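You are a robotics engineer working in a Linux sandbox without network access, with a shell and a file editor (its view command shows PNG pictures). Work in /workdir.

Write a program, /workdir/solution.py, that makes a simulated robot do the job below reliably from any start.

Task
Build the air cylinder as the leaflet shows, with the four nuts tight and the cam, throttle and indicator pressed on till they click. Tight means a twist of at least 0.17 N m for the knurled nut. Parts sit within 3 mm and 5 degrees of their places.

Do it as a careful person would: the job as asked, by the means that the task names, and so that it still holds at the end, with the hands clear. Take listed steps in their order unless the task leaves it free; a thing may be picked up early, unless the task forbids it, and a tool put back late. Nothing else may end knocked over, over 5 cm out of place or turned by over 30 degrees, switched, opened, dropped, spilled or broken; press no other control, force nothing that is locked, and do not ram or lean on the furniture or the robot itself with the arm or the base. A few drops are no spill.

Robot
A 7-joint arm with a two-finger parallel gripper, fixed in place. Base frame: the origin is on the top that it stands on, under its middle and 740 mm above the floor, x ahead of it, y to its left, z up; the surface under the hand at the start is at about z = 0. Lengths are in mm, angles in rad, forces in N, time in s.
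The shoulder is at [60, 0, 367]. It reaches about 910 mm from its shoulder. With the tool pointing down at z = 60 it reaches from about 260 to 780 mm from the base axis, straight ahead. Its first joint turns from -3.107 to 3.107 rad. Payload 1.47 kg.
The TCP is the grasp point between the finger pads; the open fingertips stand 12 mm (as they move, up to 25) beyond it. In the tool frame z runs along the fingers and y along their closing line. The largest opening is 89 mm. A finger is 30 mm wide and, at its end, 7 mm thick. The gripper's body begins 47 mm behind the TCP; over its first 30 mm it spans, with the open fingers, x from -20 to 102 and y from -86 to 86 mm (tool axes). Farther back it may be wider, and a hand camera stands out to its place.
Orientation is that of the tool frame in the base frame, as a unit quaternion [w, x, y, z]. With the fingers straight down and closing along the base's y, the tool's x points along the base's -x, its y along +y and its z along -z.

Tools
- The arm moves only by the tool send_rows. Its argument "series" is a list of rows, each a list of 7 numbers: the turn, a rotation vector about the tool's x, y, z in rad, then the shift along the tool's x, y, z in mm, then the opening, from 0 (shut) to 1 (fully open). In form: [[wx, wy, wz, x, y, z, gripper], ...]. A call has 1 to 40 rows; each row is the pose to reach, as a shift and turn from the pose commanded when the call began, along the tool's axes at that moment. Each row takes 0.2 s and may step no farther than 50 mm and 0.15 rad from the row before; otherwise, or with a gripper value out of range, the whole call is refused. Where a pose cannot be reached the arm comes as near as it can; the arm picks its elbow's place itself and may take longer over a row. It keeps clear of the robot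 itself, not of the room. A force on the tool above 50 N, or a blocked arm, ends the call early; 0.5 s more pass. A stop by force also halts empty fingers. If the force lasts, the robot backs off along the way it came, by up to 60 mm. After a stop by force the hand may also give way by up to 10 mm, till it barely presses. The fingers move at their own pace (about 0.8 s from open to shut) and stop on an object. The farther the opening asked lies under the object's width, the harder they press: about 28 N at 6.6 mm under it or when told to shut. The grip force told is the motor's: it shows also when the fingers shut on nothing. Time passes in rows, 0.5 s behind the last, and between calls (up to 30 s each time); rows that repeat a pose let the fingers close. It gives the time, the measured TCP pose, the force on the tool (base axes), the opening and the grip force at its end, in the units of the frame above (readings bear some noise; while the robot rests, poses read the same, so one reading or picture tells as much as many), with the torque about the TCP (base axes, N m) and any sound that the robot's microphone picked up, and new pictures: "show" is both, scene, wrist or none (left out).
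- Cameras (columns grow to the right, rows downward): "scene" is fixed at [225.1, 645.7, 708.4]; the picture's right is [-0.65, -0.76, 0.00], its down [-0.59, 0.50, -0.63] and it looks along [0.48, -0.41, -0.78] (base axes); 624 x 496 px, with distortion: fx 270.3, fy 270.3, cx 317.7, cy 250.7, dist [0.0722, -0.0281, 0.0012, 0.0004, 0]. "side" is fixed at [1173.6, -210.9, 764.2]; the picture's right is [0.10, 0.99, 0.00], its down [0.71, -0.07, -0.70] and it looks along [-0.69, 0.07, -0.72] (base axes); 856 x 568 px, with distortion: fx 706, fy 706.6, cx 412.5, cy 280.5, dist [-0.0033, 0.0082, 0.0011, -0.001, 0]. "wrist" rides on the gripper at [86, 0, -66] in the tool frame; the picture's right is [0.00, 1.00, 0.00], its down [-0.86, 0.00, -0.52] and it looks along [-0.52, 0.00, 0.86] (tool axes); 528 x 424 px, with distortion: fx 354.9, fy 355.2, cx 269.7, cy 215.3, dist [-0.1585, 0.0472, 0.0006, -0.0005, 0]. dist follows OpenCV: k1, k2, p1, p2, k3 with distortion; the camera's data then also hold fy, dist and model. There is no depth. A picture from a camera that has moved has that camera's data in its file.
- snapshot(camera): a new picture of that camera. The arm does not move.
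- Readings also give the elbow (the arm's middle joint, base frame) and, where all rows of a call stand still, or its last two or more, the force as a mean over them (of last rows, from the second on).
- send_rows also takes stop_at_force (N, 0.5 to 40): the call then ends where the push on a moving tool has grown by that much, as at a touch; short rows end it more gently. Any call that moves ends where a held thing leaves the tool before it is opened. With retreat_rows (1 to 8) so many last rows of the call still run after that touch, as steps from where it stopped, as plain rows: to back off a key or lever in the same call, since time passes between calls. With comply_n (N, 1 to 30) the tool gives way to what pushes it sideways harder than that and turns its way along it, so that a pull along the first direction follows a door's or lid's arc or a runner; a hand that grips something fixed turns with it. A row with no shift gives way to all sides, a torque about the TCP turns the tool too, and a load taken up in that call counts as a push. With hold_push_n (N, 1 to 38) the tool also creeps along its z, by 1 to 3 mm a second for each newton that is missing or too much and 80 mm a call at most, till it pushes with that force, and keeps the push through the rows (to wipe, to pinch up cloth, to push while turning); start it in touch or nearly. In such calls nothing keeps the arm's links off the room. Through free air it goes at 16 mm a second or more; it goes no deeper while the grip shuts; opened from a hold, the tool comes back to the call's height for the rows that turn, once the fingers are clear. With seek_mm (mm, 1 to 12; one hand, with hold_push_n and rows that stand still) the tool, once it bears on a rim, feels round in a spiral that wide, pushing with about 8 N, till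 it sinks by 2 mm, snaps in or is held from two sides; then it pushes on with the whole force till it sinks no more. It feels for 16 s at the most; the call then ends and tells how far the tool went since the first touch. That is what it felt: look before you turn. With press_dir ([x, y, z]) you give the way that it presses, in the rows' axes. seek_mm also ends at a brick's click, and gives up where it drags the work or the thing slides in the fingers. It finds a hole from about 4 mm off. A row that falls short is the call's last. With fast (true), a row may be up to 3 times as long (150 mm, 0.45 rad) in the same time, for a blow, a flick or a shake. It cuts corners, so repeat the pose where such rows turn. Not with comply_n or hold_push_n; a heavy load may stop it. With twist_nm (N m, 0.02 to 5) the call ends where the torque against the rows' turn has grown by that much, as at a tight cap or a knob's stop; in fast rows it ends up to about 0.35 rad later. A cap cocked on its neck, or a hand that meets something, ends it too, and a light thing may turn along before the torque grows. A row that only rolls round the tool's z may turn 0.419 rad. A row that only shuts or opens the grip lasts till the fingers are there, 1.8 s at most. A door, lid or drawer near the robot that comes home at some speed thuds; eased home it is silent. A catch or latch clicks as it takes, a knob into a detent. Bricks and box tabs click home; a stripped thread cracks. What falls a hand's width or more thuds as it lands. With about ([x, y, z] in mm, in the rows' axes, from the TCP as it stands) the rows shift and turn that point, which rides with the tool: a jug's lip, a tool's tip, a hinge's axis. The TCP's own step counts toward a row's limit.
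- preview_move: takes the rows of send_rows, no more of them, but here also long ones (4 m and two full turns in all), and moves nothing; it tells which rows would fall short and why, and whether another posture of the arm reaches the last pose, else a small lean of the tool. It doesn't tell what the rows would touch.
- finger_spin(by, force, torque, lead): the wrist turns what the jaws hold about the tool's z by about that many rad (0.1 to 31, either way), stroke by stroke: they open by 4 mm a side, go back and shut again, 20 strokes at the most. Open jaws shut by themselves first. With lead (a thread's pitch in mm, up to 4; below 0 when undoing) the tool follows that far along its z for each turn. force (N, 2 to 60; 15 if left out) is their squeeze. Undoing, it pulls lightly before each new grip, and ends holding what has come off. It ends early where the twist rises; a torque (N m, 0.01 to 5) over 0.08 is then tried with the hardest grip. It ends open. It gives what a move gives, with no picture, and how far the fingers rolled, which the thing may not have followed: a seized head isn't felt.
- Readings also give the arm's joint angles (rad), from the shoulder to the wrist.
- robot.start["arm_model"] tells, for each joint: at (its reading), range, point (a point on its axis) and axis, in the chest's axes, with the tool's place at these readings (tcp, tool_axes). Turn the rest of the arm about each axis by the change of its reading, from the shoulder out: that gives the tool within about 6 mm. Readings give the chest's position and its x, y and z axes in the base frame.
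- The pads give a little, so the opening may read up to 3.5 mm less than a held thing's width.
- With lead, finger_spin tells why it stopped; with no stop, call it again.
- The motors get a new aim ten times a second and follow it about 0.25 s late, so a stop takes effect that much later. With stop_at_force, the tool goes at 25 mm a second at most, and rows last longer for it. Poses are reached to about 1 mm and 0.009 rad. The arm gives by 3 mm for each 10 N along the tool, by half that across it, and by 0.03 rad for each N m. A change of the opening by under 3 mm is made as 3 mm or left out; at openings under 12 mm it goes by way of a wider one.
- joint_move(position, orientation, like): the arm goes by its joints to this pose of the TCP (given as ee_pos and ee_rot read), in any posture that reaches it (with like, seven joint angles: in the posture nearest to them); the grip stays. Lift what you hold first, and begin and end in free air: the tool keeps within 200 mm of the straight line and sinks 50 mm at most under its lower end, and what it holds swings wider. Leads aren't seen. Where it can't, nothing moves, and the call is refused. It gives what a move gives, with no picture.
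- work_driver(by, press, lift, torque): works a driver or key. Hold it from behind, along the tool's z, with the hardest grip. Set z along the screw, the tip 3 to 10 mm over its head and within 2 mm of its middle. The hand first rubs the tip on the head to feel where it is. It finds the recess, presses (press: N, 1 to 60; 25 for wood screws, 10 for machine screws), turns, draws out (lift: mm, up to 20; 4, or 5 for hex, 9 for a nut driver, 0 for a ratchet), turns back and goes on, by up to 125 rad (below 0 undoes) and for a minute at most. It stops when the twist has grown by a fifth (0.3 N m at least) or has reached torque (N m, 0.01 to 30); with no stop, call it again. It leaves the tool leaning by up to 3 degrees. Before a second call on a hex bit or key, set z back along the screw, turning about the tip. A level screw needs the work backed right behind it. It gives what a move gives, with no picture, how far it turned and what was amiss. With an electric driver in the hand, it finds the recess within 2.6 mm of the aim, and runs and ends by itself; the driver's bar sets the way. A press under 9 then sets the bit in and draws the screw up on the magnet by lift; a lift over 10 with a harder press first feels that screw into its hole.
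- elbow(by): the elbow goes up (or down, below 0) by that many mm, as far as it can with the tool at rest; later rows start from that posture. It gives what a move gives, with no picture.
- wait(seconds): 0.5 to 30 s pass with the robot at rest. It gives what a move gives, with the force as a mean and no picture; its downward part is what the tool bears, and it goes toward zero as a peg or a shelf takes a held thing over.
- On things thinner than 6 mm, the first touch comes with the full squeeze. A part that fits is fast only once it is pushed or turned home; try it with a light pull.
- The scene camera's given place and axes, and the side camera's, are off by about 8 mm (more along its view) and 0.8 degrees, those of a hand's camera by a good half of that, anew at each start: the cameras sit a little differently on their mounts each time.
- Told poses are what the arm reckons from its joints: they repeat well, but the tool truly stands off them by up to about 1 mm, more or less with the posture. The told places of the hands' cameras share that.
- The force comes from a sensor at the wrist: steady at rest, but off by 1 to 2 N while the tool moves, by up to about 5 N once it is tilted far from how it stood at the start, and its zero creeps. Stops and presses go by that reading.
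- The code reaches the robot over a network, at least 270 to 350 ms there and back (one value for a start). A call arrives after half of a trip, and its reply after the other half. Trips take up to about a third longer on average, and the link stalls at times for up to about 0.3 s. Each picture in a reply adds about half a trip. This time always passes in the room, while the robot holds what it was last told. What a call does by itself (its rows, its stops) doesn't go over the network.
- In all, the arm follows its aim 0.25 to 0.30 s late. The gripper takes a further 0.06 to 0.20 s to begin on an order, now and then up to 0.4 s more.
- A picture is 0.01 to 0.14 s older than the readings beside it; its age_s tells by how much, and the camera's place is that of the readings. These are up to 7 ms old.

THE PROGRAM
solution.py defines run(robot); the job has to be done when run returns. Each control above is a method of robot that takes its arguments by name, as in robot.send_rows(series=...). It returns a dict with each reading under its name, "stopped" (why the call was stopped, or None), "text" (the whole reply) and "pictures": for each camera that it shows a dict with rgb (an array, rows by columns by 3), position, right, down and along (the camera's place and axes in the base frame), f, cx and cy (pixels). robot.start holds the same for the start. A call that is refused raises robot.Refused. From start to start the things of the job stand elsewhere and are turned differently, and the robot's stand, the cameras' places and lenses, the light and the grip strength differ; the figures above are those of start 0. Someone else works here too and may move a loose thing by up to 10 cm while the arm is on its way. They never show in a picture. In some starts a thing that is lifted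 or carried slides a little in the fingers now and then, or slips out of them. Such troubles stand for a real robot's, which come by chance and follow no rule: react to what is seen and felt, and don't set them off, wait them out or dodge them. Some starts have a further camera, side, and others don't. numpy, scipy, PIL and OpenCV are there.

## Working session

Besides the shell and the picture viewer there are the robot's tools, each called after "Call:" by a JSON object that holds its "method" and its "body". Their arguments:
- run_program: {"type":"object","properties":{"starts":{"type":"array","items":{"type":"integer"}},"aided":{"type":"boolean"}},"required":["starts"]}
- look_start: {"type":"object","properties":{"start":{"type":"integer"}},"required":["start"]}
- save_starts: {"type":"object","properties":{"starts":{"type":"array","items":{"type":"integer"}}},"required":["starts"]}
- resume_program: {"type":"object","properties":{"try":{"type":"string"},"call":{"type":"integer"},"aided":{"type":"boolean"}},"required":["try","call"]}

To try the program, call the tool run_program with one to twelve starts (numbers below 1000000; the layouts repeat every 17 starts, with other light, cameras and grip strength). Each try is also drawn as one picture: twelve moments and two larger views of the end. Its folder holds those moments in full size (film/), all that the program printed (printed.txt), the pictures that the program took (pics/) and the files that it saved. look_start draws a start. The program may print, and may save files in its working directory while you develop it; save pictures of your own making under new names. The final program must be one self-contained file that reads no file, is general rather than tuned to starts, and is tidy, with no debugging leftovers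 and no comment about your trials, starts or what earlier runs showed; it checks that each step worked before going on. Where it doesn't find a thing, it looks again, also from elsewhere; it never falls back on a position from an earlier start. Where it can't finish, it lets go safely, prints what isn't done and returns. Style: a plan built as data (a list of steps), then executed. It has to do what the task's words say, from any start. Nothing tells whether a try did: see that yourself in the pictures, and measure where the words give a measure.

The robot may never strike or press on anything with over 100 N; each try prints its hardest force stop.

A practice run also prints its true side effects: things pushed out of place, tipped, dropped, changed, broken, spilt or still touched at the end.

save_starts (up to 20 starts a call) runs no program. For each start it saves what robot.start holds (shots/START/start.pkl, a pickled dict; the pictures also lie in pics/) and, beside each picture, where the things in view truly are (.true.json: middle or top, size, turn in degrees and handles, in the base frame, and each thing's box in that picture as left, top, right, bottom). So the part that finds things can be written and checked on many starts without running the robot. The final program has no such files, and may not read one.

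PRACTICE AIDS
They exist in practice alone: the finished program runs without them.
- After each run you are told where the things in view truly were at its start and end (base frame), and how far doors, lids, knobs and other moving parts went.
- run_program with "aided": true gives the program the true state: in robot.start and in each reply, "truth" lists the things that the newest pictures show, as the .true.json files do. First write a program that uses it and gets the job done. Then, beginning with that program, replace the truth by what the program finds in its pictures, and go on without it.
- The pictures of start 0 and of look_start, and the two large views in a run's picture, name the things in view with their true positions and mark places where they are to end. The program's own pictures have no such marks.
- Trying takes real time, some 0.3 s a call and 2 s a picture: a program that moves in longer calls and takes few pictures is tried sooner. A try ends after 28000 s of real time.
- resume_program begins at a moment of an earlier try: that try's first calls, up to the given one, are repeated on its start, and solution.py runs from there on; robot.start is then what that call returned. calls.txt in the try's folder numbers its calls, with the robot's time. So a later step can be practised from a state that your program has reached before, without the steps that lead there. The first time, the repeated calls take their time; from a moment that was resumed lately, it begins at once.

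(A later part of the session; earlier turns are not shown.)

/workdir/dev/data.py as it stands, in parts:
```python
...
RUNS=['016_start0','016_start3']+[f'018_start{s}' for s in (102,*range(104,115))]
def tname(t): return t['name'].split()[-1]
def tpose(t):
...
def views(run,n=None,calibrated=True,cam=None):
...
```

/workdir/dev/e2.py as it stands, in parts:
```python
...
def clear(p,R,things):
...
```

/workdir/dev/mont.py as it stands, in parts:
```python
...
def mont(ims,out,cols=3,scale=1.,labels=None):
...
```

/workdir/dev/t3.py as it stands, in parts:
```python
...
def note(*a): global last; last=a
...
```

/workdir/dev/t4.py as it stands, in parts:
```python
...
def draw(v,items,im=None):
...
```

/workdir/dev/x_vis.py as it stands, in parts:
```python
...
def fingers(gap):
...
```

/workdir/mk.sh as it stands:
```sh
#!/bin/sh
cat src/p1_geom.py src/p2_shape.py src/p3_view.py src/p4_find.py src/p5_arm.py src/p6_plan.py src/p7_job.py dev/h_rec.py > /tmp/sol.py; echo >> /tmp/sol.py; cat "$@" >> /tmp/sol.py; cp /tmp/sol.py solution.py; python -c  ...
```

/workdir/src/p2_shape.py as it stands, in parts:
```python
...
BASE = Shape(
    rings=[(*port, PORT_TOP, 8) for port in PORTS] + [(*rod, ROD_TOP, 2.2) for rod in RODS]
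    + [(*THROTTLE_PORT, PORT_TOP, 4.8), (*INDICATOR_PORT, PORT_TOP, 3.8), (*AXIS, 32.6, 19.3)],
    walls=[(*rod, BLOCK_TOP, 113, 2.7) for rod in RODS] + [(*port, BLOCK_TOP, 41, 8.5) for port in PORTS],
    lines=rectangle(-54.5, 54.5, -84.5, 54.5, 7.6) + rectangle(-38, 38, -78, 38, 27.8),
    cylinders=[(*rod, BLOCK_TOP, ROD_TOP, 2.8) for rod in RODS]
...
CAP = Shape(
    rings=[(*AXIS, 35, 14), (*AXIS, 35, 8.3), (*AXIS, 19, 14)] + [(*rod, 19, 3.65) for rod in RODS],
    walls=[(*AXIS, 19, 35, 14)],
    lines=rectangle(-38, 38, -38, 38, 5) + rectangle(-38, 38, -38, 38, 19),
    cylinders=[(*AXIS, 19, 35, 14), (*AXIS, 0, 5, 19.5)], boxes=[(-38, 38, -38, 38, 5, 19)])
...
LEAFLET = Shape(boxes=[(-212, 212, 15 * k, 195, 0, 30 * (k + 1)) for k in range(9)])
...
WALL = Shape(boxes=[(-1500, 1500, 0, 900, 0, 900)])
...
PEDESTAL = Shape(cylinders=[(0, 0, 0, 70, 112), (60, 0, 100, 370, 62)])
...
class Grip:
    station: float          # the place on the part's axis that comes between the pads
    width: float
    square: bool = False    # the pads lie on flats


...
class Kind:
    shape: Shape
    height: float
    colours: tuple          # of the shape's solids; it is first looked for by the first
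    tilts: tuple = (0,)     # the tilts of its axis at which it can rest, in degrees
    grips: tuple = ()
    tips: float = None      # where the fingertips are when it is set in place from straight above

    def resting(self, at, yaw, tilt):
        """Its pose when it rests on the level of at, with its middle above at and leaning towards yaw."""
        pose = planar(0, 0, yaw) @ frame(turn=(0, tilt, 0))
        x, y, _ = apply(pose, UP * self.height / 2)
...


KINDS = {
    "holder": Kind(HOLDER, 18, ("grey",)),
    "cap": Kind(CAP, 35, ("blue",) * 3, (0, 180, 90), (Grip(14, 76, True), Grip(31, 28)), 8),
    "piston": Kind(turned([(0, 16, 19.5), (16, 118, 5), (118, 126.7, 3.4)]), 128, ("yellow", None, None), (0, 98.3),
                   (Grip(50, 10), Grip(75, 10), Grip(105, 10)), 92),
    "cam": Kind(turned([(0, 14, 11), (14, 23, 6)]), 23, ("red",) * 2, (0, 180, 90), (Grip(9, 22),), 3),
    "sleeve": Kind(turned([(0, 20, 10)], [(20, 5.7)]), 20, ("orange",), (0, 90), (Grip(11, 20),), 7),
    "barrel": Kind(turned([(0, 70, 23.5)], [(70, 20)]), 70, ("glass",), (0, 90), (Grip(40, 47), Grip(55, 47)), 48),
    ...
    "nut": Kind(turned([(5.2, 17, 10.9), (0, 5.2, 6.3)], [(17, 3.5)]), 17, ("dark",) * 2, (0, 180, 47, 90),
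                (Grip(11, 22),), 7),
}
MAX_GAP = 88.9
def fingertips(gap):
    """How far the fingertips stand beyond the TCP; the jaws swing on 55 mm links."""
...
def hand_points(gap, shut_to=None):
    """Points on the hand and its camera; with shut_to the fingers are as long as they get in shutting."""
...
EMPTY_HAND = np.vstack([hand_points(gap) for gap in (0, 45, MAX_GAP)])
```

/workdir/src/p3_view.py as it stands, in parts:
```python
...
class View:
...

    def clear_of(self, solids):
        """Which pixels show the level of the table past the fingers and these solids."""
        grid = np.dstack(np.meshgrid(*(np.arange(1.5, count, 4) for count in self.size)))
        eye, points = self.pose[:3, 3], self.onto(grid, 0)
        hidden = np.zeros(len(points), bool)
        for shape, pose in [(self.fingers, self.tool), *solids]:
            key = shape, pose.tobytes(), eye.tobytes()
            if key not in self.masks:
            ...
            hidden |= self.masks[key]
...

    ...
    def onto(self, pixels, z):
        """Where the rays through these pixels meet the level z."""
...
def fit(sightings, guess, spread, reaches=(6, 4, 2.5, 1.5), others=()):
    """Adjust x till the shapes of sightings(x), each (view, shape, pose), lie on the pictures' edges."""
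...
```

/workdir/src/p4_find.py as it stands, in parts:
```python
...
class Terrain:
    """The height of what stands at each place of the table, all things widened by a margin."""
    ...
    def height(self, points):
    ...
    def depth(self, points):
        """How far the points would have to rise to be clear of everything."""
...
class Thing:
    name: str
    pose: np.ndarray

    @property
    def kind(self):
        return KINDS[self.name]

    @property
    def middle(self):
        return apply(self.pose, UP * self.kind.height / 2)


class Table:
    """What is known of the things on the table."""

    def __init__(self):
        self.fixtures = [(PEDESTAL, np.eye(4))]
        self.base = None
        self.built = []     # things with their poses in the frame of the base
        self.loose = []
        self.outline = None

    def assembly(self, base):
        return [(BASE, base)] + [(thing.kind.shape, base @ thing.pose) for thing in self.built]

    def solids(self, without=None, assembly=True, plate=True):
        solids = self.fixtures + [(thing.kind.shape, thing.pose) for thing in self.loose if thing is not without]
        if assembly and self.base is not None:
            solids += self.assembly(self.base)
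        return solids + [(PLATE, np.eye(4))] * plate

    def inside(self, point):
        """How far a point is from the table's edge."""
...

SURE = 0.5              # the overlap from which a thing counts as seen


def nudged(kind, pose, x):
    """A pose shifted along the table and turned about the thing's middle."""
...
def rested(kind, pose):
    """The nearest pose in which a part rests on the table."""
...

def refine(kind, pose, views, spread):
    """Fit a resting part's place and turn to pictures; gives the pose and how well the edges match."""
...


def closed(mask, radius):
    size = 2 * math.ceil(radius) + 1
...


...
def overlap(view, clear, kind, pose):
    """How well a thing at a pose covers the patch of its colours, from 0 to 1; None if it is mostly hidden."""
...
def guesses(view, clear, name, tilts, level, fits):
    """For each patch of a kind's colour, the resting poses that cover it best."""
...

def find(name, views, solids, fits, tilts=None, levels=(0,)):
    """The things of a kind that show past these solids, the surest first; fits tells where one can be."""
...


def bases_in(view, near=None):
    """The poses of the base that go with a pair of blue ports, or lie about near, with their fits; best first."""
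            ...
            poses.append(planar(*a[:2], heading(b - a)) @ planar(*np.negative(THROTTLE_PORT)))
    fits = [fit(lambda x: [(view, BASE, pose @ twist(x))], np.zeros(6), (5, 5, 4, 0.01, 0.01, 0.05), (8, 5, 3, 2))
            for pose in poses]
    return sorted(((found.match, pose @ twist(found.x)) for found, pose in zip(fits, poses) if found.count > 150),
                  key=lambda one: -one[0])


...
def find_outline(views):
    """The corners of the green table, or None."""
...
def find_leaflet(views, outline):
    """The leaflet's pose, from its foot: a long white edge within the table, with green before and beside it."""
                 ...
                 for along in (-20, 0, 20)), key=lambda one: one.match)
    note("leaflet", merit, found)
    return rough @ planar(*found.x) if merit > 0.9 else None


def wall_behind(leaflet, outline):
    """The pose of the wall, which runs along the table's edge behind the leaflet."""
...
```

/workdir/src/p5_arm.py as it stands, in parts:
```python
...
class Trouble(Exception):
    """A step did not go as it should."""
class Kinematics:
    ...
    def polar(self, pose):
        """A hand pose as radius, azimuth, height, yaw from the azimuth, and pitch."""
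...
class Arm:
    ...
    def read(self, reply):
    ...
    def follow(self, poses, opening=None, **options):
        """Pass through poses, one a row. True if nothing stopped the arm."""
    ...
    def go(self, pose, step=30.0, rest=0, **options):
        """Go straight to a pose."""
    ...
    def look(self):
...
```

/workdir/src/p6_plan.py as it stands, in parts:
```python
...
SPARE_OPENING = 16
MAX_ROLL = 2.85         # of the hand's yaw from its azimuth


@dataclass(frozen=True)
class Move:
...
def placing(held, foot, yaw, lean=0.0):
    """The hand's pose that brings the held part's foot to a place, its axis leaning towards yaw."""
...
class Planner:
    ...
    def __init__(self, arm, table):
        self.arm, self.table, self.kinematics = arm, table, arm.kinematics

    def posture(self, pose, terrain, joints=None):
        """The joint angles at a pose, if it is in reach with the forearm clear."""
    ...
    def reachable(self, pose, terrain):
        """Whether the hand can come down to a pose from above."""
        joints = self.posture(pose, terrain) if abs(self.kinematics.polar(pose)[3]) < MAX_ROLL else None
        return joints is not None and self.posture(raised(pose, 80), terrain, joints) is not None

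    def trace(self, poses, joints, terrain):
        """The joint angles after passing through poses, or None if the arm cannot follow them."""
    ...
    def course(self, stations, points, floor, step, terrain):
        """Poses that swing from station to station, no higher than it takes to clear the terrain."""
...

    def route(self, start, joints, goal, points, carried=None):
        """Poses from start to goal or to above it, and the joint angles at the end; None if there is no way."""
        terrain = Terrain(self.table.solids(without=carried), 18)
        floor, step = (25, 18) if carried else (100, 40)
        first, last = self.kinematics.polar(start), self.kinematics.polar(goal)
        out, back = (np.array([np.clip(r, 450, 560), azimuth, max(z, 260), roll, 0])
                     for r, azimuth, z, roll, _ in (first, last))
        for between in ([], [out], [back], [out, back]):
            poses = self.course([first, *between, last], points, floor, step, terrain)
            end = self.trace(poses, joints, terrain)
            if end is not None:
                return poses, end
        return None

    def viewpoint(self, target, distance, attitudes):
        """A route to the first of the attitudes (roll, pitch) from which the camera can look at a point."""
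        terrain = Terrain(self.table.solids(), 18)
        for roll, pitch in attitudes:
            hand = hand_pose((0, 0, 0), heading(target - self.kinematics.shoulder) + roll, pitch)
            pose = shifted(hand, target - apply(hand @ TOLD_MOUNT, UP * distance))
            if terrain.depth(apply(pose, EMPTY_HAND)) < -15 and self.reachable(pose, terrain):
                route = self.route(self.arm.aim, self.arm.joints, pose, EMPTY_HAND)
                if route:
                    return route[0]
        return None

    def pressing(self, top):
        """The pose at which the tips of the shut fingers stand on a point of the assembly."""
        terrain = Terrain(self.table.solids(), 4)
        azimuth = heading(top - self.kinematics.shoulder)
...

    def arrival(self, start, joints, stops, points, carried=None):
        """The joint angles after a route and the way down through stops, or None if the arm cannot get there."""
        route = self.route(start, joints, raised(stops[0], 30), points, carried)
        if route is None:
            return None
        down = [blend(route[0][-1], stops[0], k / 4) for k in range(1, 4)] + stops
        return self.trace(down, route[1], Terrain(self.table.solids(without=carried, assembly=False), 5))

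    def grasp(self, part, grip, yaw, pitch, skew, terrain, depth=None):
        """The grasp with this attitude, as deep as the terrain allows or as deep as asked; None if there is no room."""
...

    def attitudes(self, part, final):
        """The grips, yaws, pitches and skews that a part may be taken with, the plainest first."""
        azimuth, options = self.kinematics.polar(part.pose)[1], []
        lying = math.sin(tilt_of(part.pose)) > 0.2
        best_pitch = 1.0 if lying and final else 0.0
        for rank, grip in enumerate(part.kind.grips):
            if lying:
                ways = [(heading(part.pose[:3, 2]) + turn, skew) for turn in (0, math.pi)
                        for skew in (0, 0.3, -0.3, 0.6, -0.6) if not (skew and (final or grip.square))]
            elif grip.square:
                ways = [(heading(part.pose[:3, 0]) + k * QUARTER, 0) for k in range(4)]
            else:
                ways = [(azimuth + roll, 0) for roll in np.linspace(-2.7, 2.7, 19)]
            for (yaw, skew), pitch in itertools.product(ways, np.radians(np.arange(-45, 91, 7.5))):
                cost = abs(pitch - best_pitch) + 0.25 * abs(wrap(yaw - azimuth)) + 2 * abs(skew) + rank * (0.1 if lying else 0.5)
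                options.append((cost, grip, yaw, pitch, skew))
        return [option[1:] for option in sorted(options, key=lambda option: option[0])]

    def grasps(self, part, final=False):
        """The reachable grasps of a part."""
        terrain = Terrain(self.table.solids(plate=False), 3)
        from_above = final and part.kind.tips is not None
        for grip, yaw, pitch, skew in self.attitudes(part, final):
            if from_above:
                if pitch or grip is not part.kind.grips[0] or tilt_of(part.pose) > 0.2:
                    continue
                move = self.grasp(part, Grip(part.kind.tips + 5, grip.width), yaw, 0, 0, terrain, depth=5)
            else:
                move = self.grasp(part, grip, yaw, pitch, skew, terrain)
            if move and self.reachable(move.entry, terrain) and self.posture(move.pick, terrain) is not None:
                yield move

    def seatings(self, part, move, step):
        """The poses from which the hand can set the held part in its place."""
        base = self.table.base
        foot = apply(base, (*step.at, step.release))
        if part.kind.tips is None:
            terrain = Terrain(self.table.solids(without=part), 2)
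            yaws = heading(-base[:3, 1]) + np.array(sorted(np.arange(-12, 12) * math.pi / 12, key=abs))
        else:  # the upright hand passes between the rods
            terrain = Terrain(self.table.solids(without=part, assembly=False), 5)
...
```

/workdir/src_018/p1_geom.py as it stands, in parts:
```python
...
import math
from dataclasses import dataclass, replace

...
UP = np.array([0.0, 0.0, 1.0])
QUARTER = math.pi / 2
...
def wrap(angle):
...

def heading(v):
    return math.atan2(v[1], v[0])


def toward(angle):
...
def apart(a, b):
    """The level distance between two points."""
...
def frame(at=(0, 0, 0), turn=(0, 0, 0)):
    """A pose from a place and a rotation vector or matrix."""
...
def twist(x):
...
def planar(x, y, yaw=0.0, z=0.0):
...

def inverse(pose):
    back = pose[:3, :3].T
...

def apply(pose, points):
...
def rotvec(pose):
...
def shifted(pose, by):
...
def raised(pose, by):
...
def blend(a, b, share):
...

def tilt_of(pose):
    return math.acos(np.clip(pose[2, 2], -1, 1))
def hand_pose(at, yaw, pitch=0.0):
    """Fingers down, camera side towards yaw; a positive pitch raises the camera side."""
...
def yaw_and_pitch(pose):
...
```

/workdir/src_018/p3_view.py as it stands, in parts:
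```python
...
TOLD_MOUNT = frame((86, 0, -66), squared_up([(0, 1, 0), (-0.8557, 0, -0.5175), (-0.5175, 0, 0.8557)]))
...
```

```bash
cd /workdir && python - <<'EOF'
s=open('src/p6_plan.py').read()
def rep(a,b):
    global s
    assert s.count(a)==1,(s.count(a),a)
    s=s.replace(a,b)
rep('''MAX_ROLL = 2.85         # of the hand's yaw from its azimuth
''','''MAX_ROLL = 2.85         # of the hand's yaw from its azimuth
MAX_DROP = 3.5          # from which a part may be let go where the fingers meet the table first
BENDS = (0.75, 0.52)    # the least bend of the elbow: with room to spare, and if need be
''')
rep('''        self.arm, self.table, self.kinematics = arm, table, arm.kinematics
''','''        self.arm, self.table, self.kinematics = arm, table, arm.kinematics
        self.bend = BENDS[0]
''')
rep('''        joints = self.posture(pose, terrain) if abs(self.kinematics.polar(pose)[3]) < MAX_ROLL else None
        return joints is not None and self.posture(raised(pose, 80), terrain, joints) is not None
''','''        low = self.posture(pose, terrain) if abs(self.kinematics.polar(pose)[3]) < MAX_ROLL else None
        high = None if low is None else self.posture(raised(pose, 80), terrain, low)
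        return high is not None and min(low[3], high[3]) > self.bend
''')
i,j=s.index('    def route('),s.index('    def pressing(')
s=s[:i]+'''    def route(self, start, joints, goal, points, carried=None):
        """Poses from start to goal or to above it, and the joint angles at the end, or None if these are in doubt."""
        terrain = Terrain(self.table.solids(without=carried), 18)
        floor, step = (25, 18) if carried else (145, 40)
        first, last = self.kinematics.polar(start), self.kinematics.polar(goal)
        out, back = (np.array([np.clip(r, 450, 560), azimuth, max(z, 260), roll, 0])
                     for r, azimuth, z, roll, _ in (first, last))
        for between in ([], [out], [back], [out, back]):
            poses = self.course([first, *between, last], points, floor, step, terrain)
            end = self.trace(poses, joints, terrain)
            if end is not None:
                break
        return poses, end

    def viewpoint(self, target, distance, roll, pitch):
        """A route to where the camera looks at a point, with the hand as near this roll and pitch as can be."""
        terrain = Terrain(self.table.solids(), 18)
        azimuth = heading(target - self.kinematics.shoulder)
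        attitudes = itertools.product(np.linspace(-2.7, 2.7, 19), (-0.25, 0, 0.2, 0.4, 0.6))
        for turn, lean in sorted(attitudes, key=lambda one: abs(one[0] - roll) + 3 * abs(one[1] - pitch)):
            hand = hand_pose((0, 0, 0), azimuth + turn, lean)
            pose = shifted(hand, target - apply(hand @ TOLD_MOUNT, UP * distance))
            if terrain.depth(apply(pose, EMPTY_HAND)) < -15 and self.reachable(pose, terrain):
                poses, end = self.route(self.arm.aim, self.arm.joints, pose, EMPTY_HAND)
                if end is not None:
                    return poses
        return None

'''+s[j:]
rep('''        route = self.route(start, joints, raised(stops[0], 30), points, carried)
        if route is None:
            return None
        down = [blend(route[0][-1], stops[0], k / 4) for k in range(1, 4)] + stops
        return self.trace(down, route[1], Terrain(self.table.solids(without=carried, assembly=False), 5))
''','''        poses, end = self.route(start, joints, raised(stops[0], 30), points, carried)
        if end is None:
            return None
        down = [blend(poses[-1], stops[0], k / 4) for k in range(1, 4)] + stops
        return self.trace(down, end, Terrain(self.table.solids(without=carried, assembly=False), 5))
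''')
i=s.index('    def attitudes(')
s=s[:i]+'''    def attitudes(self, part, final):
        """The grips, yaws, pitches and skews that a part may be taken with, the plainest first."""
        azimuth, square = self.kinematics.polar(part.pose)[1], part.kind.shape.boxes.size
        if part.lying:
            ways = [(heading(part.pose[:3, 2]) + turn, skew) for turn in (0, math.pi)
                    for skew in ([0] if final or square else [0, 0.3, -0.3, 0.6, -0.6])]
        elif square:
            ways = [(heading(part.pose[:3, 0]) + k * QUARTER, 0) for k in range(4)]
        else:
            ways = [(azimuth + roll, 0) for roll in np.linspace(-2.7, 2.7, 19)]
        best_pitch, options = 1.0 if part.lying and final else 0.0, []
        for (rank, grip), (yaw, skew), pitch in itertools.product(enumerate(part.kind.grips), ways, PITCHES):
            cost = abs(pitch - best_pitch) + 0.25 * abs(wrap(yaw - azimuth)) + 2 * abs(skew) + 0.4 * rank
            options.append((cost, grip, yaw, pitch, skew))
        return [option[1:] for option in sorted(options, key=lambda option: option[0])]

    def grasps(self, part, final, terrain):
        """The grasps of a part for which there is room, but for those that have failed."""
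        for grip, yaw, pitch, skew in self.attitudes(part, final):
            if not final or part.kind.tips is None:
                move = self.grasp(part, grip, yaw, pitch, skew, terrain)
            elif not pitch and grip is part.kind.grips[0] and tilt_of(part.pose) < 0.2:
                move = self.grasp(part, Grip(part.kind.tips + 5, grip.width), yaw, 0, 0, terrain, depth=5)
            else:
                continue
            if move and not any(alike(move.pick, pick) for pick in part.failed):
                yield move

    def seatings(self, part, move, step):
        """The poses from which the hand can set the held part in its place."""
        base = self.table.base
        foot = apply(base, (*step.at, step.release))
        if part.kind.tips is None:
            terrain = Terrain(self.table.solids(without=part), 2)
            yaws = heading(-base[:3, 1]) + np.array(sorted(np.arange(-12, 12) * math.pi / 12, key=abs))
        else:  # the upright hand passes between the rods
            terrain = Terrain(self.table.solids(without=part, assembly=False), 5)
            azimuth = self.kinematics.polar(base)[1]
            yaws = sorted(heading(base[:3, 0]) + np.arange(4) * QUARTER, key=lambda yaw: abs(wrap(yaw - azimuth)))
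        for yaw in yaws:
            place = placing(move.held, foot, yaw)
            points = apply(place, hand_points(move.width + 8, move.width))
            if terrain.depth(points) < 0 and self.reachable(place, terrain):
                yield place

    def free_spots(self, part):
        """Clear places well within reach, the nearest to the part and the base first."""
        terrain = Terrain(self.table.solids(without=part), 62)
        spots = np.array([self.kinematics.shoulder + radius * toward(azimuth)
                          for radius in range(380, 690, 30) for azimuth in np.arange(-1.5, 1.5, 0.06)])
        spots = [spot for spot in spots[terrain.height(spots) == 0] if self.table.inside(spot) > 75]
        chosen = []
        for spot in sorted(spots, key=lambda spot: apart(spot, part.middle) + 0.5 * apart(spot, self.table.base[:3, 3])):
            if all(apart(spot, other) > 55 for other in chosen):
                chosen.append(spot)
        return chosen[:10]

    def restings(self, part, move, tilt, spots):
        """The poses from which the hand can leave the held part on the table at a tilt."""
        points, ways = hand_points(move.opening, move.width), []
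        for lean in {tilt, -tilt}:
            hand = placing(move.held, part.kind.resting((0, 0, 0), 0, lean)[:3, 3], 0, lean)
            drop = max(1.5 - apply(hand, points)[:, 2].min(), 0)
            if drop < MAX_DROP:
                ways.append(raised(hand, drop))
        terrain = Terrain(self.table.solids(without=part), 8) if ways else None
        for spot, roll, hand in itertools.product(spots, sorted(np.arange(-2.5, 2.6, 0.5), key=abs), ways):
            place = planar(*spot[:2], heading(spot - self.kinematics.shoulder) + roll) @ hand
            if terrain.depth(apply(place, points)) < -1 and self.reachable(place, terrain):
                yield place

    def moves(self, part, step, tilt):
        """For each grasp in reach, the poses that bring the part to its place or, given a tilt, to a free spot."""
        terrain, final = Terrain(self.table.solids(plate=False), 3), tilt is None
        spots, known = None if final else self.free_spots(part), {}
        for move in self.grasps(part, final, terrain):
            hold = tuple(move.held[[0, 2], 2:].round(1).ravel())
            if hold not in known:
                known[hold] = self.seatings(part, move, step) if final else self.restings(part, move, tilt, spots)
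            known[hold], places, trial = itertools.tee(known[hold], 3)
            if (next(trial, None) is not None and self.reachable(move.entry, terrain)
                    and self.posture(move.pick, terrain) is not None):
                yield replace(move, final=final), places

    def best_move(self, part, step, stages, start, joints):
        """A move to the earliest stage that can be reached and from which an earlier one can; None if there is none."""
        dead_ends = []

        def leads_on(pose, place, joints, earlier):
            if any(alike(pose, other) for other in dead_ends):
                return False
            before, part.pose = part.pose, pose
            onward = self.best_move(part, step, earlier, place, joints)
            part.pose = before
            dead_ends.append(pose)
            return onward is not None

        for k, tilt in enumerate(stages):
            for move, places in itertools.islice(self.moves(part, step, tilt), 12):
                at_pick = self.arrival(start, joints, [move.entry, move.pick], EMPTY_HAND)
                for place in itertools.islice(places, 0 if at_pick is None else 20 if tilt else 5):
                    at_place = self.arrival(move.entry, at_pick, [place], move.points(part.kind), part)
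                    if at_place is not None and (
                            move.final or leads_on(rested(part.kind, place @ move.held), place, at_place, stages[:k])):
                        return replace(move, place=place)
        return None

    def next_move(self, part, step):
        """The best move towards a part's place: straight there, else stood upright or laid down to be taken anew."""
        lying = math.radians(min(part.kind.tilts, key=lambda tilt: abs(tilt - 90)))
        stages = (None, lying) if part.kind.tips is None else (None, 0.0, lying)
        for self.bend in BENDS:
            move = self.best_move(part, step, stages, self.arm.aim, self.arm.joints)
            if move:
                return move
        part.failed.clear()
        raise Trouble(f"there is no way to take the {part.name}")


'''
rep('''BENDS = (0.75''','''PITCHES = np.radians(np.arange(-45, 91, 7.5))
BENDS = (0.75''')
open('src/p6_plan.py','w').write(s)

s=open('src/p1_geom.py').read()
rep('''def tilt_of(pose):''','''def alike(a, b, shift=15, turn=0.25):
    step = inverse(a) @ b
    return np.linalg.norm(step[:3, 3]) < shift and np.linalg.norm(rotvec(step)) < turn


def tilt_of(pose):''')
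rep("from dataclasses import dataclass, replace","from dataclasses import dataclass, field, replace")
open('src/p1_geom.py','w').write(s)

s=open('src/p2_shape.py').read()
rep('''    square: bool = False    # the pads lie on flats
''','')
rep("Grip(14, 76, True)","Grip(14, 76)")
rep("(Grip(9, 22),), 3)","(Grip(9, 22), Grip(15, 22)), 3)")
rep("(Grip(11, 20),), 7)","(Grip(11, 20), Grip(16, 20)), 7)")
rep("(Grip(11, 22),), 7)","(Grip(11, 22), Grip(16, 22)), 7)")
open('src/p2_shape.py','w').write(s)

s=open('src/p4_find.py').read()
rep('''    name: str
    pose: np.ndarray

''','''    name: str
    pose: np.ndarray
    lost: bool = False      # then the pose tells where to begin looking
    failed: list = field(default_factory=list)  # poses of the hand that did not get hold of it

''')
rep('''        return apply(self.pose, UP * self.kind.height / 2)

''','''        return apply(self.pose, UP * self.kind.height / 2)

    @property
    def lying(self):
        return math.sin(tilt_of(self.pose)) > 0.2

''')
rep('''        self.built = []     # things with their poses in the frame of the base
''','''        self.built = []     # the steps whose parts are in their places
''')
rep('''[(thing.kind.shape, base @ thing.pose) for thing in self.built]''','''[(KINDS[step.name].shape, base @ step.seat) for step in self.built]''')
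rep('''        solids = self.fixtures + [(thing.kind.shape, thing.pose) for thing in self.loose if thing is not without]
''','''        solids = self.fixtures + [(thing.kind.shape, thing.pose) for thing in self.loose
                                  if thing is not without and not thing.lost]
''')
open('src/p4_find.py','w').write(s)
EOF
grep -n "for self.bend" src/p6_plan.py
```

```text
282:        for self.bend in BENDS:
```

```bash
cd /workdir && cat > dev/t12.py <<'EOF'
# hover / low look statistics
SRCS='p1_geom p2_shape p3_view p4_find'
import os; os.environ['SRC']=SRCS
exec(open('/workdir/dev/data.py').read())
import re
res={}
for run in RUNS[2:]:
    ks={}; name=None
    for l in open(f'runs/{run}/printed.txt'):
        m=re.match(r'\[(\d+) t=[^\]]*\] (\w+) (\w*)',l)
        if not m: continue
        if m[2]=='move': name=m[3]
        if m[2] in('seen','low'): ks[int(m[1])]=(m[2],name)
    for v in views(run):
        if v.k not in ks: continue
        what,name=ks[v.k]; kind=KINDS[name]; tip=apply(v.tool,UP*15)
        T=[t for t in v.truth if tname(t)==name and t['foot_top_z'][0]<3]
        if not T: continue
        t=min(T,key=lambda t:apart(t['centre'],tip))
        if apart(t['centre'],tip)>40: continue
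        sol=[(BASE if tname(o)=='base' else LEAFLET if tname(o)=='leaflet' else KINDS[tname(o)].shape,tpose(o)) for o in v.truth if o is not t]
        P,m=refine(kind,tpose(t),[v],3 if what=='seen' else 2); s=overlap(v,v.clear_of(sol),kind,P)
        res.setdefault((what,name),[]).append((m,-1 if s is None else s,run[-3:],v.k))
for k,r in sorted(res.items()):
    print(k,len(r),'match',np.sort([x[0] for x in r])[:5],'share',np.sort([x[1] for x in r])[:6],'worst',min(r,key=lambda x:x[0]+max(x[1],0)))
EOF
time python dev/t12.py
```

```text
('low', 'barrel') 16 match [0.11 0.38 0.42 0.43 0.45] share [-1.    0.67  0.68  0.84  0.86  0.9 ] worst (0.5658240466384414, -1, '109', 35)
('low', 'bush') 20 match [0.11 0.19 0.19 0.2  0.2 ] share [0.56 0.57 0.57 0.58 0.58 0.66] worst (0.1877509922657198, 0.5684430512016719, '109', 589)
('low', 'cam') 14 match [0.13 0.36 0.38 0.41 0.41] share [0.6  0.89 0.91 0.92 0.92 0.92] worst (0.13226059079170227, 0.5961375571743182, '110', 697)
('low', 'cap') 25 match [0.15 0.27 0.53 0.55 0.56] share [0.52 0.65 0.69 0.7  0.73 0.74] worst (0.15426900954473585, 0.8445145259938838, '110', 106)
('low', 'indicator') 18 match [0.06 0.06 0.19 0.25 0.34] share [0.21 0.23 0.25 0.29 0.32 0.35] worst (0.06102760826669088, 0.2333224507563391, '110', 943)
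('low', 'nut') 52 match [0.08 0.14 0.16 0.44 0.52] share [0.59 0.6  0.61 0.66 0.69 0.69] worst (0.07641891479492187, 0.5949156074182121, '110', 304)
('low', 'piston') 16 match [0.19 0.53 0.6  0.65 0.65] share [0.86 0.86 0.93 0.94 0.94 0.94] worst (0.18978436787923178, 0.8551794349707305, '110', 51)
('low', 'sleeve') 14 match [0.69 0.69 0.69 0.71 0.72] share [0.85 0.91 0.92 0.93 0.93 0.93] worst (0.7643905052771935, 0.8471628172226975, '106', 99)
('low', 'spring') 16 match [0.3  0.37 0.39 0.4  0.43] share [0.7  0.7  0.77 0.87 0.87 0.87] worst (0.29849866836790057, 0.7667025137787337, '110', 87)
('low', 'throttle') 27 match [0.04 0.05 0.06 0.07 0.09] share [0.25 0.42 0.43 0.43 0.43 0.43] worst (0.16401383773140285, 0.2485514300282761, '114', 611)
('seen', 'barrel') 16 match [0.5  0.51 0.51 0.51 0.52] share [0.52 0.54 0.76 0.83 0.84 0.86] worst (0.6703033949199476, 0.5245984442873017, '102', 31)
('seen', 'bush') 22 match [0.2  0.24 0.28 0.3  0.38] share [0.56 0.59 0.6  0.61 0.62 0.62] worst (0.1965160562534525, 0.5854103343465046, '109', 619)
('seen', 'cam') 14 match [0.55 0.56 0.61 0.66 0.67] share [0.91 0.93 0.93 0.93 0.94 0.94] worst (0.5584993657377577, 0.9132981839484475, '105', 520)
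('seen', 'cap') 25 match [0.82 0.83 0.85 0.86 0.88] share [0.93 0.93 0.93 0.93 0.94 0.94] worst (0.8337995673555777, 0.9353691238439227, '109', 121)
('seen', 'indicator') 34 match [0.13 0.13 0.14 0.14 0.14] share [0.32 0.32 0.32 0.32 0.32 0.32] worst (0.14246130826180442, 0.31972789115646255, '112', 777)
('seen', 'nut') 53 match [0.62 0.63 0.63 0.63 0.64] share [0.78 0.78 0.78 0.79 0.79 0.79] worst (0.6261942121717665, 0.7834890965732088, '112', 275)
('seen', 'piston') 16 match [0.58 0.58 0.72 0.73 0.74] share [0.82 0.84 0.85 0.87 0.92 0.92] worst (0.5824691516727043, 0.9312913907284768, '112', 62)
('seen', 'sleeve') 15 match [0.84 0.89 0.89 0.9  0.9 ] share [0.75 0.84 0.92 0.92 0.92 0.93] worst (0.9358974358974359, 0.7531707317073171, '106', 95)
('seen', 'spring') 16 match [0.44 0.45 0.46 0.46 0.49] share [0.57 0.59 0.71 0.8  0.82 0.83] worst (0.545934661617124, 0.7094866971244289, '108', 88)
('seen', 'throttle') 34 match [0.18 0.19 0.2  0.21 0.22] share [0.3 0.3 0.3 0.3 0.3 0.3] worst (0.18074026895225595, 0.2978263804509248, '112', 655)
real	1m15.717s
user	1m14.814s
sys	0m0.916s
```

```bash
cd /workdir && cat > dev/t13.py <<'EOF'
import os; os.environ['SRC']='p1_geom p2_shape p3_view p4_find'
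exec(open('/workdir/dev/t4.py').read().split("if __name__")[0])
ims=[]
for a in sys.argv[1:]:
    r,k,name=a.split(':'); v=next(v for v in views('018_start'+r) if v.k==int(k)); tip=apply(v.tool,UP*15)
    t=min([t for t in v.truth if tname(t)==name],key=lambda t:apart(t['centre'],tip)); print(a,t)
    P,m=refine(KINDS[name],tpose(t),[v],2); ims.append(draw(v,[(KINDS[name].shape,P)]))
mont(ims,'v/m.png',3,1)
EOF
python dev/t13.py 109:589:bush 109:619:bush 110:943:indicator 114:611:throttle 112:777:indicator 112:655:throttle
```

```text
109:589:bush {'name': 'guide bush', 'centre': [359.0, -424.0, 10.0], 'size': [22.0, 21.0, 24.0], 'yaw': -157.0, 'tilt': 90, 'foot_top_z': [-3.0, 24.0]}
109:619:bush {'name': 'guide bush', 'centre': [359.0, -424.0, 10.0], 'size': [22.0, 21.0, 24.0], 'yaw': -157.0, 'tilt': 90, 'foot_top_z': [-3.0, 24.0]}
110:943:indicator {'name': 'pressure indicator', 'centre': [354.0, -75.0, 8.0], 'size': [16.0, 16.0, 41.0], 'yaw': -133.0, 'tilt': 90, 'foot_top_z': [-2.0, 17.0]}
114:611:throttle {'name': 'air throttle', 'centre': [506.0, -17.0, 8.0], 'size': [17.0, 17.0, 48.0], 'yaw': -175.0, 'tilt': 90, 'foot_top_z': [-3.0, 20.0]}
112:777:indicator {'name': 'pressure indicator', 'centre': [398.0, -182.0, 8.0], 'size': [16.0, 16.0, 41.0], 'yaw': -117.0, 'tilt': 90, 'foot_top_z': [-3.0, 19.0]}
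112:655:throttle {'name': 'air throttle', 'centre': [466.0, -241.0, 9.0], 'size': [17.0, 17.0, 48.0], 'yaw': 31.0, 'tilt': 90, 'foot_top_z': [-3.0, 21.0]}
```

View /workdir/v/m.png

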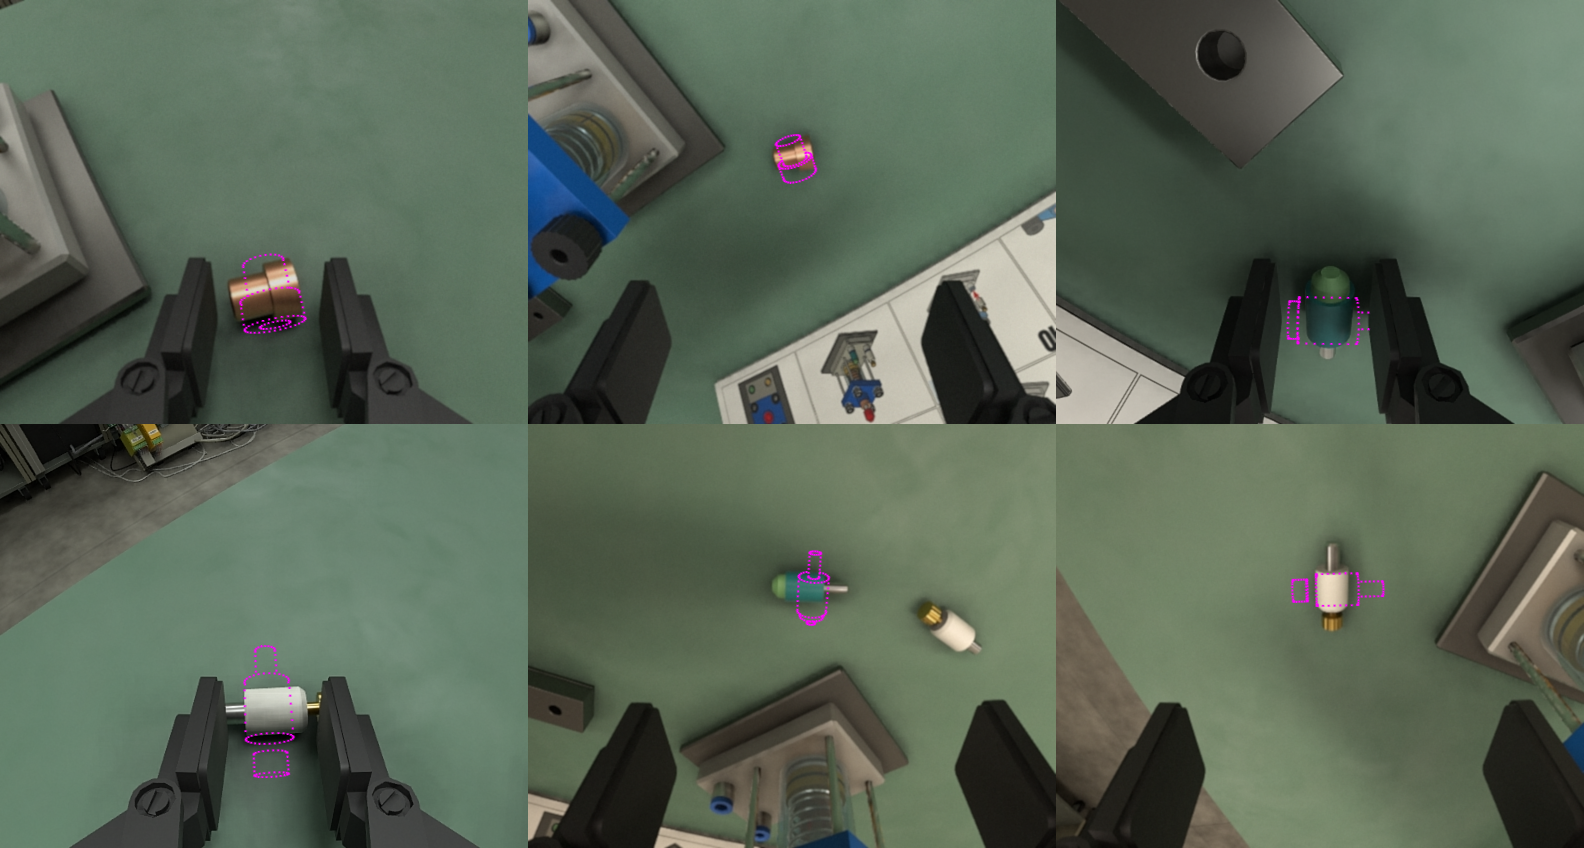

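```bash
cd /workdir && python - <<'EOF'
s=open('src/p4_find.py').read()
def rep(a,b):
    global s
    assert s.count(a)==1,(s.count(a),a)
    s=s.replace(a,b)
rep('''SURE = 0.5              # the overlap from which a thing counts as seen
''','''MIN_OVERLAP, MIN_MATCH = 0.42, 0.33     # of its colours and of its edges, for a thing to count as seen
''')
i,j=s.index('def refine('),s.index('def closed(')
s=s[:i]+'''def refine(kind, pose, views, spread, lift=0.001):
    """Fit a resting part's place and turn to pictures; gives the pose and how well the edges match."""
    turns = kind.shape.boxes.size or math.sin(tilt_of(pose)) > 0.2
    found = fit(lambda x: [(view, kind.shape, nudged(kind, pose, x)) for view in views], np.zeros(4),
                (spread, spread, spread / 20 if turns else 1e-4, lift), (2.5 * spread, 1.5 * spread, 2, 1.5))
    return nudged(kind, pose, found.x), found.match


'''+s[j:]
i,j=s.index('def find('),s.index('def bases_in(')
s=s[:i]+'''def find(name, views, solids, fits, tilts, levels=(0,)):
    """The things of a kind that show past these solids, the surest first; fits tells where one can be."""
    kind, found = KINDS[name], []
    for level in levels:
        clears = {view: view.clear_of(solids, level) for view in views}
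        for view, pose in ((view, pose) for view in views for pose in guesses(view, clears[view], name, tilts, level, fits)):
            pose, _ = refine(kind, pose, [view], 2.0)
            shares = {other: overlap(other, clear, kind, pose) for other, clear in clears.items()}
            shares = {other: share for other, share in shares.items() if share is not None}
            share = np.mean(list(shares.values()) or 0)
            if share > MIN_OVERLAP:
                pose, match = refine(kind, pose, list(shares), 1.5, 3.0 if level else 0.001)
                usual = abs(tilt_of(pose) - math.radians(kind.tilts[0])) < 0.1
                if match > MIN_MATCH:
                    found.append((share + 0.5 * match + 0.05 * usual - 0.1 * bool(level) - 0.15 / len(shares), Thing(name, pose)))
                    found[-1][1].info = (found[-1][0], share, match, len(shares))  # DEV
    things = []
    for _, thing in sorted(found, key=lambda one: -one[0]):
        if all(apart(thing.middle, other.middle) > 18 for other in things):
            things.append(thing)
    return things


'''+s[j:]
rep('''    note("leaflet", merit, found)
''','''    note("leaflet", merit, found)  # DEV
''')
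open('src/p4_find.py','w').write(s)

s=open('src/p3_view.py').read()
rep('''    def clear_of(self, solids):
        """Which pixels show the level of the table past the fingers and these solids."""''','''    def clear_of(self, solids, level=0):
        """Which pixels show a level past the fingers and these solids."""''')
rep("self.onto(grid, 0)","self.onto(grid, level + 4)")
rep("key = shape, pose.tobytes(), eye.tobytes()","key = shape, pose.tobytes(), eye.tobytes(), level")
open('src/p3_view.py','w').write(s)

s=open('src/p6_plan.py').read()
rep('''        for self.bend in BENDS:
''','''        for bend in BENDS:
            self.bend = bend
''')
open('src/p6_plan.py','w').write(s)
EOF
cat > src/p7_look.py <<'EOF'
# ---------------------------------------------------------------- looking

LOOKOUTS = [(420, 0, 480), (560, 0, 450), (340, 0, 560)]    # places of the hand for a look all round
SIDES = [(2.1, 0), (0.6, -0.25), (0, 0.4), (-0.6, -0.25), (-2.1, 0)]    # rolls and pitches for a look from all sides
PERCHES = (7.6, 27.8, 100, 114, 126)    # levels of the assembly on which a fallen part may lie
SEEN_THROUGH = ("barrel", "spring")


class Lookout:
    """Takes the camera to where it has to look, and keeps what is known of the table true to the pictures."""

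    def __init__(self, arm, table, planner):
        self.arm, self.table, self.planner = arm, table, planner

    def views_of(self, target, distance, attitudes):
        """Pictures of a point from those of the attitudes (roll, pitch) that the camera can get near to."""
        for roll, pitch in attitudes:
            route = self.planner.viewpoint(target, distance, roll, pitch)
            if route:
                if not self.arm.follow(route, MAX_GAP):
                    raise Trouble("the camera did not get to its viewpoint")
                yield self.arm.look()

    def survey(self):
        """Look all round, find what stands still, calibrate the camera on the base and take stock of the parts."""
        far = []
        for place in LOOKOUTS:
            self.arm.go(hand_pose(place, 0), 40)
            for yaw in np.linspace(-2.7, 2.7, 7):
                self.arm.follow([hand_pose(place, turn, -0.12) for turn in steps_to(yaw_and_pitch(self.arm.aim)[0], yaw, 0.08)])
                far.append(self.arm.look())
            if self.find_fixtures(far):
                break
        else:
            raise Trouble("the base and the leaflet are not to be seen")
        close = list(self.views_of(apply(self.table.base, (0, -15, 65)), 230, SIDES))
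        self.calibrate(far, close)
        self.take_stock(far + close)

    def find_fixtures(self, views):
        """Find the table's edges, the leaflet, the wall and the base. True if all of them showed."""
        table, outline = self.table, find_outline(views)
        leaflet = None if outline is None else find_leaflet(views, outline)
        match, base = max((found for view in views for found in bases_in(view)), key=lambda one: one[0], default=(0, None))
        note("fixtures", match)  # DEV
        if leaflet is None or match < 0.45:
            return False
        table.outline, table.base = outline, flat(base)
        table.fixtures = [(PEDESTAL, np.eye(4)), (LEAFLET, leaflet), (WALL, wall_behind(leaflet, outline))]
        return True

    def calibrate(self, far, close):
        """Fit the camera's mount and the pose of the base to the pictures of the base from all sides."""
        camera, base = self.arm.camera, self.table.base
        sightings = [(view, inverse(view.pose) @ pose) for view in close for match, pose in bases_in(view, base)[:1] if match > 0.45]
        if len(sightings) < 2:
            raise Trouble("the base is not where it seemed to be")
        marks = np.array([(0, 0, 30), (30, 30, 120), (-30, -30, 120), (30, -60, 40), (-50, 50, 0)])
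        spread = np.array([5, 5, 8, 0.002, 0.002, 0.002, 20, 20, 0.1])

        def misses(x):
            mount, there = TOLD_MOUNT @ twist(x[:6]), apply(base @ planar(*x[6:]), marks)
            return np.r_[np.ravel([apply(view.tool @ mount @ seen, marks) - there for view, seen in sightings]), x / spread]

        def adopt(x):
            camera.mount, self.table.base = TOLD_MOUNT @ twist(x[:6]), base @ planar(*x[6:])
            return [(view, BASE, self.table.base) for view in far + close]

        found = fit(adopt, least_squares(misses, np.zeros(9), loss="soft_l1").x, spread, (5, 3, 2, 1.5))
        adopt(found.x)
        note("calib", len(sightings), found)  # DEV
        if found.match < 0.35:
            raise Trouble("the pictures of the base do not agree")

    def take_stock(self, views):
        """Find the loose things, and go looking for those that these pictures do not show."""
        table = self.table
        table.loose = []
        for name, kind in KINDS.items():
            found = find(name, views, table.solids(), self.is_possible, kind.tilts[:1])
            note("stock", name, [(thing.middle.round(), np.round(thing.info, 2)) for thing in found[:kind.count + 1]])  # DEV
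            table.loose += (found + [Thing(name, table.base, lost=True) for _ in range(kind.count)])[:kind.count]
        for thing in table.loose:
            if thing.lost:
                self.search(thing, views)

    def is_possible(self, thing):
        """Whether a thing could rest there: on the table, or on the assembly."""
        if apply(thing.pose, thing.kind.shape.corners)[:, 2].min() < 1:
            return self.table.inside(thing.middle) > 0
        return apart(thing.middle, apply(self.table.base, (0, -15, 0))) < 85

    def candidates(self, part, views, near=None):
        """The things of a part's kind that the pictures show, however they lie."""
        def fits(thing):
            return self.is_possible(thing) and (near is None or np.linalg.norm(thing.middle - near) < 60)

        perched = apart(part.middle, self.table.base[:3, 3]) < 200 and part.middle[2] > 100
        return find(part.name, views, self.table.solids(), fits, part.kind.tilts, (0, *PERCHES) if perched else (0,))

    def search(self, part, views=()):
        """Look for a lost part: in the given pictures, about where it last was, then all over the table."""
        last, examined = part.middle * (1, 1, 0), []
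        grid = [np.array([x, y, 0]) for x in range(200, 900, 190) for y in range(-800, 900, 190)]
        grid = sorted((spot for spot in grid if self.table.inside(spot) > -30), key=lambda spot: apart(spot, last))
        tour = itertools.chain(views, self.views_of(last, 380, [(0, 0.4), (1.8, 0.2), (-1.8, 0.2)]),
                               *(self.views_of(spot, 420, [(roll, 0.3)]) for roll in (0, 2.4) for spot in grid))
        for view in tour:
            for guess in self.candidates(part, [view])[:2]:
                if sum(apart(guess.middle, spot) < 25 for spot in examined) < 2:
                    examined.append(guess.middle)
                    roll = 1.2 * (len(examined) % 2) - 0.6
                    close = list(self.views_of(guess.middle, 240, [(roll - 0.9, 0), (roll + 0.9, 0.2)]))
                    found = self.candidates(part, close, guess.middle)
                    note("examined", part.name, guess.middle, guess.info, [(one.middle, tilt_of(one.pose), one.info) for one in found])  # DEV
                    if found:
                        part.pose, part.lost = found[0].pose, False
                        return

    def locate(self, name):
        """The loose part of a kind to be taken next: one that is lost, else the nearest to the base."""
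        part = min((thing for thing in self.table.loose if thing.name == name),
                   key=lambda thing: (not thing.lost, apart(thing.middle, self.table.base[:3, 3])))
        if part.lost:
            self.search(part, [self.arm.look()])
        if part.lost:
            raise Trouble(f"the {name} is nowhere to be seen")
        return part

    def spot(self, part, spread):
        """Correct a part's pose from where the hand is now. False if the picture does not show it about there."""
        view = self.arm.look()
        pose, match = refine(part.kind, part.pose, [view], spread)
        level = round(apply(pose, part.kind.shape.corners)[:, 2].min())
        share = overlap(view, view.clear_of(self.table.solids(without=part), level), part.kind, pose)
        note("spot", part.name, pose[:3, 3] - part.pose[:3, 3], round(match, 2), share)  # DEV
        part.lost = match + (match if share is None else share) < MIN_MATCH + MIN_OVERLAP or match < MIN_MATCH / 2
        if not part.lost:
            part.pose = pose
        return not part.lost

    def track_base(self, view, held=()):
        """Correct the pose of the base, which stands loose, from a close view. False if it is not about there."""
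        base, built = self.table.base, self.table.built
        shown = [(BASE, np.eye(4))] + [(CAP, step.seat) for step in built if step.name == "cap"]
        found = fit(lambda x: [(view, shape, base @ planar(*x) @ pose) for shape, pose in shown],
                    (0, 0, 0), (1, 1, 0.003), (5, 3, 2, 1.5), [*self.table.assembly(base)[1:], *held])
        note("base", found)  # DEV
        if found.count > 60 and found.match > 0.35:
            self.table.base = base @ planar(*found.x)
        return found.count <= 60 or found.match > 0.25

    def refind_base(self):
        """Look at the base from farther off, and follow it to where it stands now."""
        table = self.table
        for view in self.views_of(apply(table.base, (0, -15, 50)), 330, SIDES[1:] + SIDES[:1]):
            sightings = bases_in(view, table.base, table.assembly(np.eye(4))[1:])
            note("refind", [(round(match, 2), (inverse(table.base) @ pose)[:3, 3]) for match, pose in sightings[:2]])  # DEV
            if sightings and sightings[0][0] > 0.45:
                table.base = flat(sightings[0][1])
                self.track_base(view)
                return
        raise Trouble("the base is not to be seen")

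    def track_held(self, view, kind, move):
        """The pose of the held part in the tool's frame, for it may have slid in the fingers."""
        there = view.tool @ move.held
        pivot = hand_pose(apply(view.tool, UP * (fingertips(move.width) - 6)), yaw_and_pitch(view.tool)[0])

        def slid(x):
            return pivot @ frame(x[:3], (0, x[3], 0)) @ inverse(pivot) @ there

        fits = [fit(lambda x: [(view, kind.shape, slid(x))], (0, 0, drop, 0), (0.15, 0.5, 4, 0.05), (5, 3, 2, 1.5))
                for drop in (0, 4, 8)]
        found = max(fits, key=lambda one: one.match - 0.015 * abs(one.x[2]))
        note("held", found, [round(one.match, 2) for one in fits])  # DEV
        if found.match < MIN_MATCH:
            return move.held
        return inverse(view.tool) @ slid(found.x * (0, 1, abs(found.x[2]) > 1.2, abs(found.x[3]) > 0.035))

    def is_seated(self, step, views, least):
        """Whether the edges of a step's part show where it belongs in one of the pictures."""
        shape, base = KINDS[step.name].shape, self.table.base
        hiding = [(BASE, base)] + [(KINDS[other.name].shape, base @ other.seat) for other in self.table.built
                                   if other.name not in SEEN_THROUGH and other is not step]
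        for view in views:
            found = fit(lambda x: [(view, shape, shifted(base @ step.seat, x))], (0, 0, 0), (0.7, 0.7, 1.5), (3, 2, 1.5), hiding)
            note("seated", step.name, found)  # DEV
            if found.count > 20 and found.match > least:
                return True
        return False

    def views_of_seat(self, step):
        return self.views_of(apply(self.table.base @ step.seat, UP * KINDS[step.name].height), 220, SIDES[1:4])


EOF
python - <<'EOF'
def edit(path,*pairs):
    s=open(path).read()
    for a,b in pairs:
        assert s.count(a)==1,(s.count(a),a)
        s=s.replace(a,b)
    open(path,'w').write(s)
edit('/workdir/src/p1_geom.py',('''def inverse(pose):''','''def flat(pose):
    """The pose on the table that is nearest to a pose."""
    return planar(*pose[:2, 3], heading(pose[:3, 0]))


def inverse(pose):'''),('''def heading(v):''','''def steps_to(start, end, step):
    return np.linspace(start, end, math.ceil(abs(end - start) / step) + 2)[1:]


def heading(v):'''))
edit('/workdir/src/p2_shape.py',('''    tips: float = None      # where the fingertips are when it is set in place from straight above
''','''    tips: float = None      # where the fingertips are when it is set in place from straight above
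    count: int = 1
'''),("Grip(16, 22)), 7)","Grip(16, 22)), 7, count=4)"))
edit('/workdir/src/p4_find.py',('''def bases_in(view, near=None):''','''def bases_in(view, near=None, built=()):'''),
('''    fits = [fit(lambda x: [(view, BASE, pose @ twist(x))], np.zeros(6), (5, 5, 4, 0.01, 0.01, 0.05), (8, 5, 3, 2))
            for pose in poses]
''','''    fits = [fit(lambda x: [(view, BASE, pose @ twist(x))], np.zeros(6), (5, 5, 4, 0.01, 0.01, 0.05), (8, 5, 3, 2),
                [(shape, pose @ seat) for shape, seat in built]) for pose in poses]
'''),("if found.count > 150)","if found.count > 120)"))
EOF
```

```text
(no output)
```

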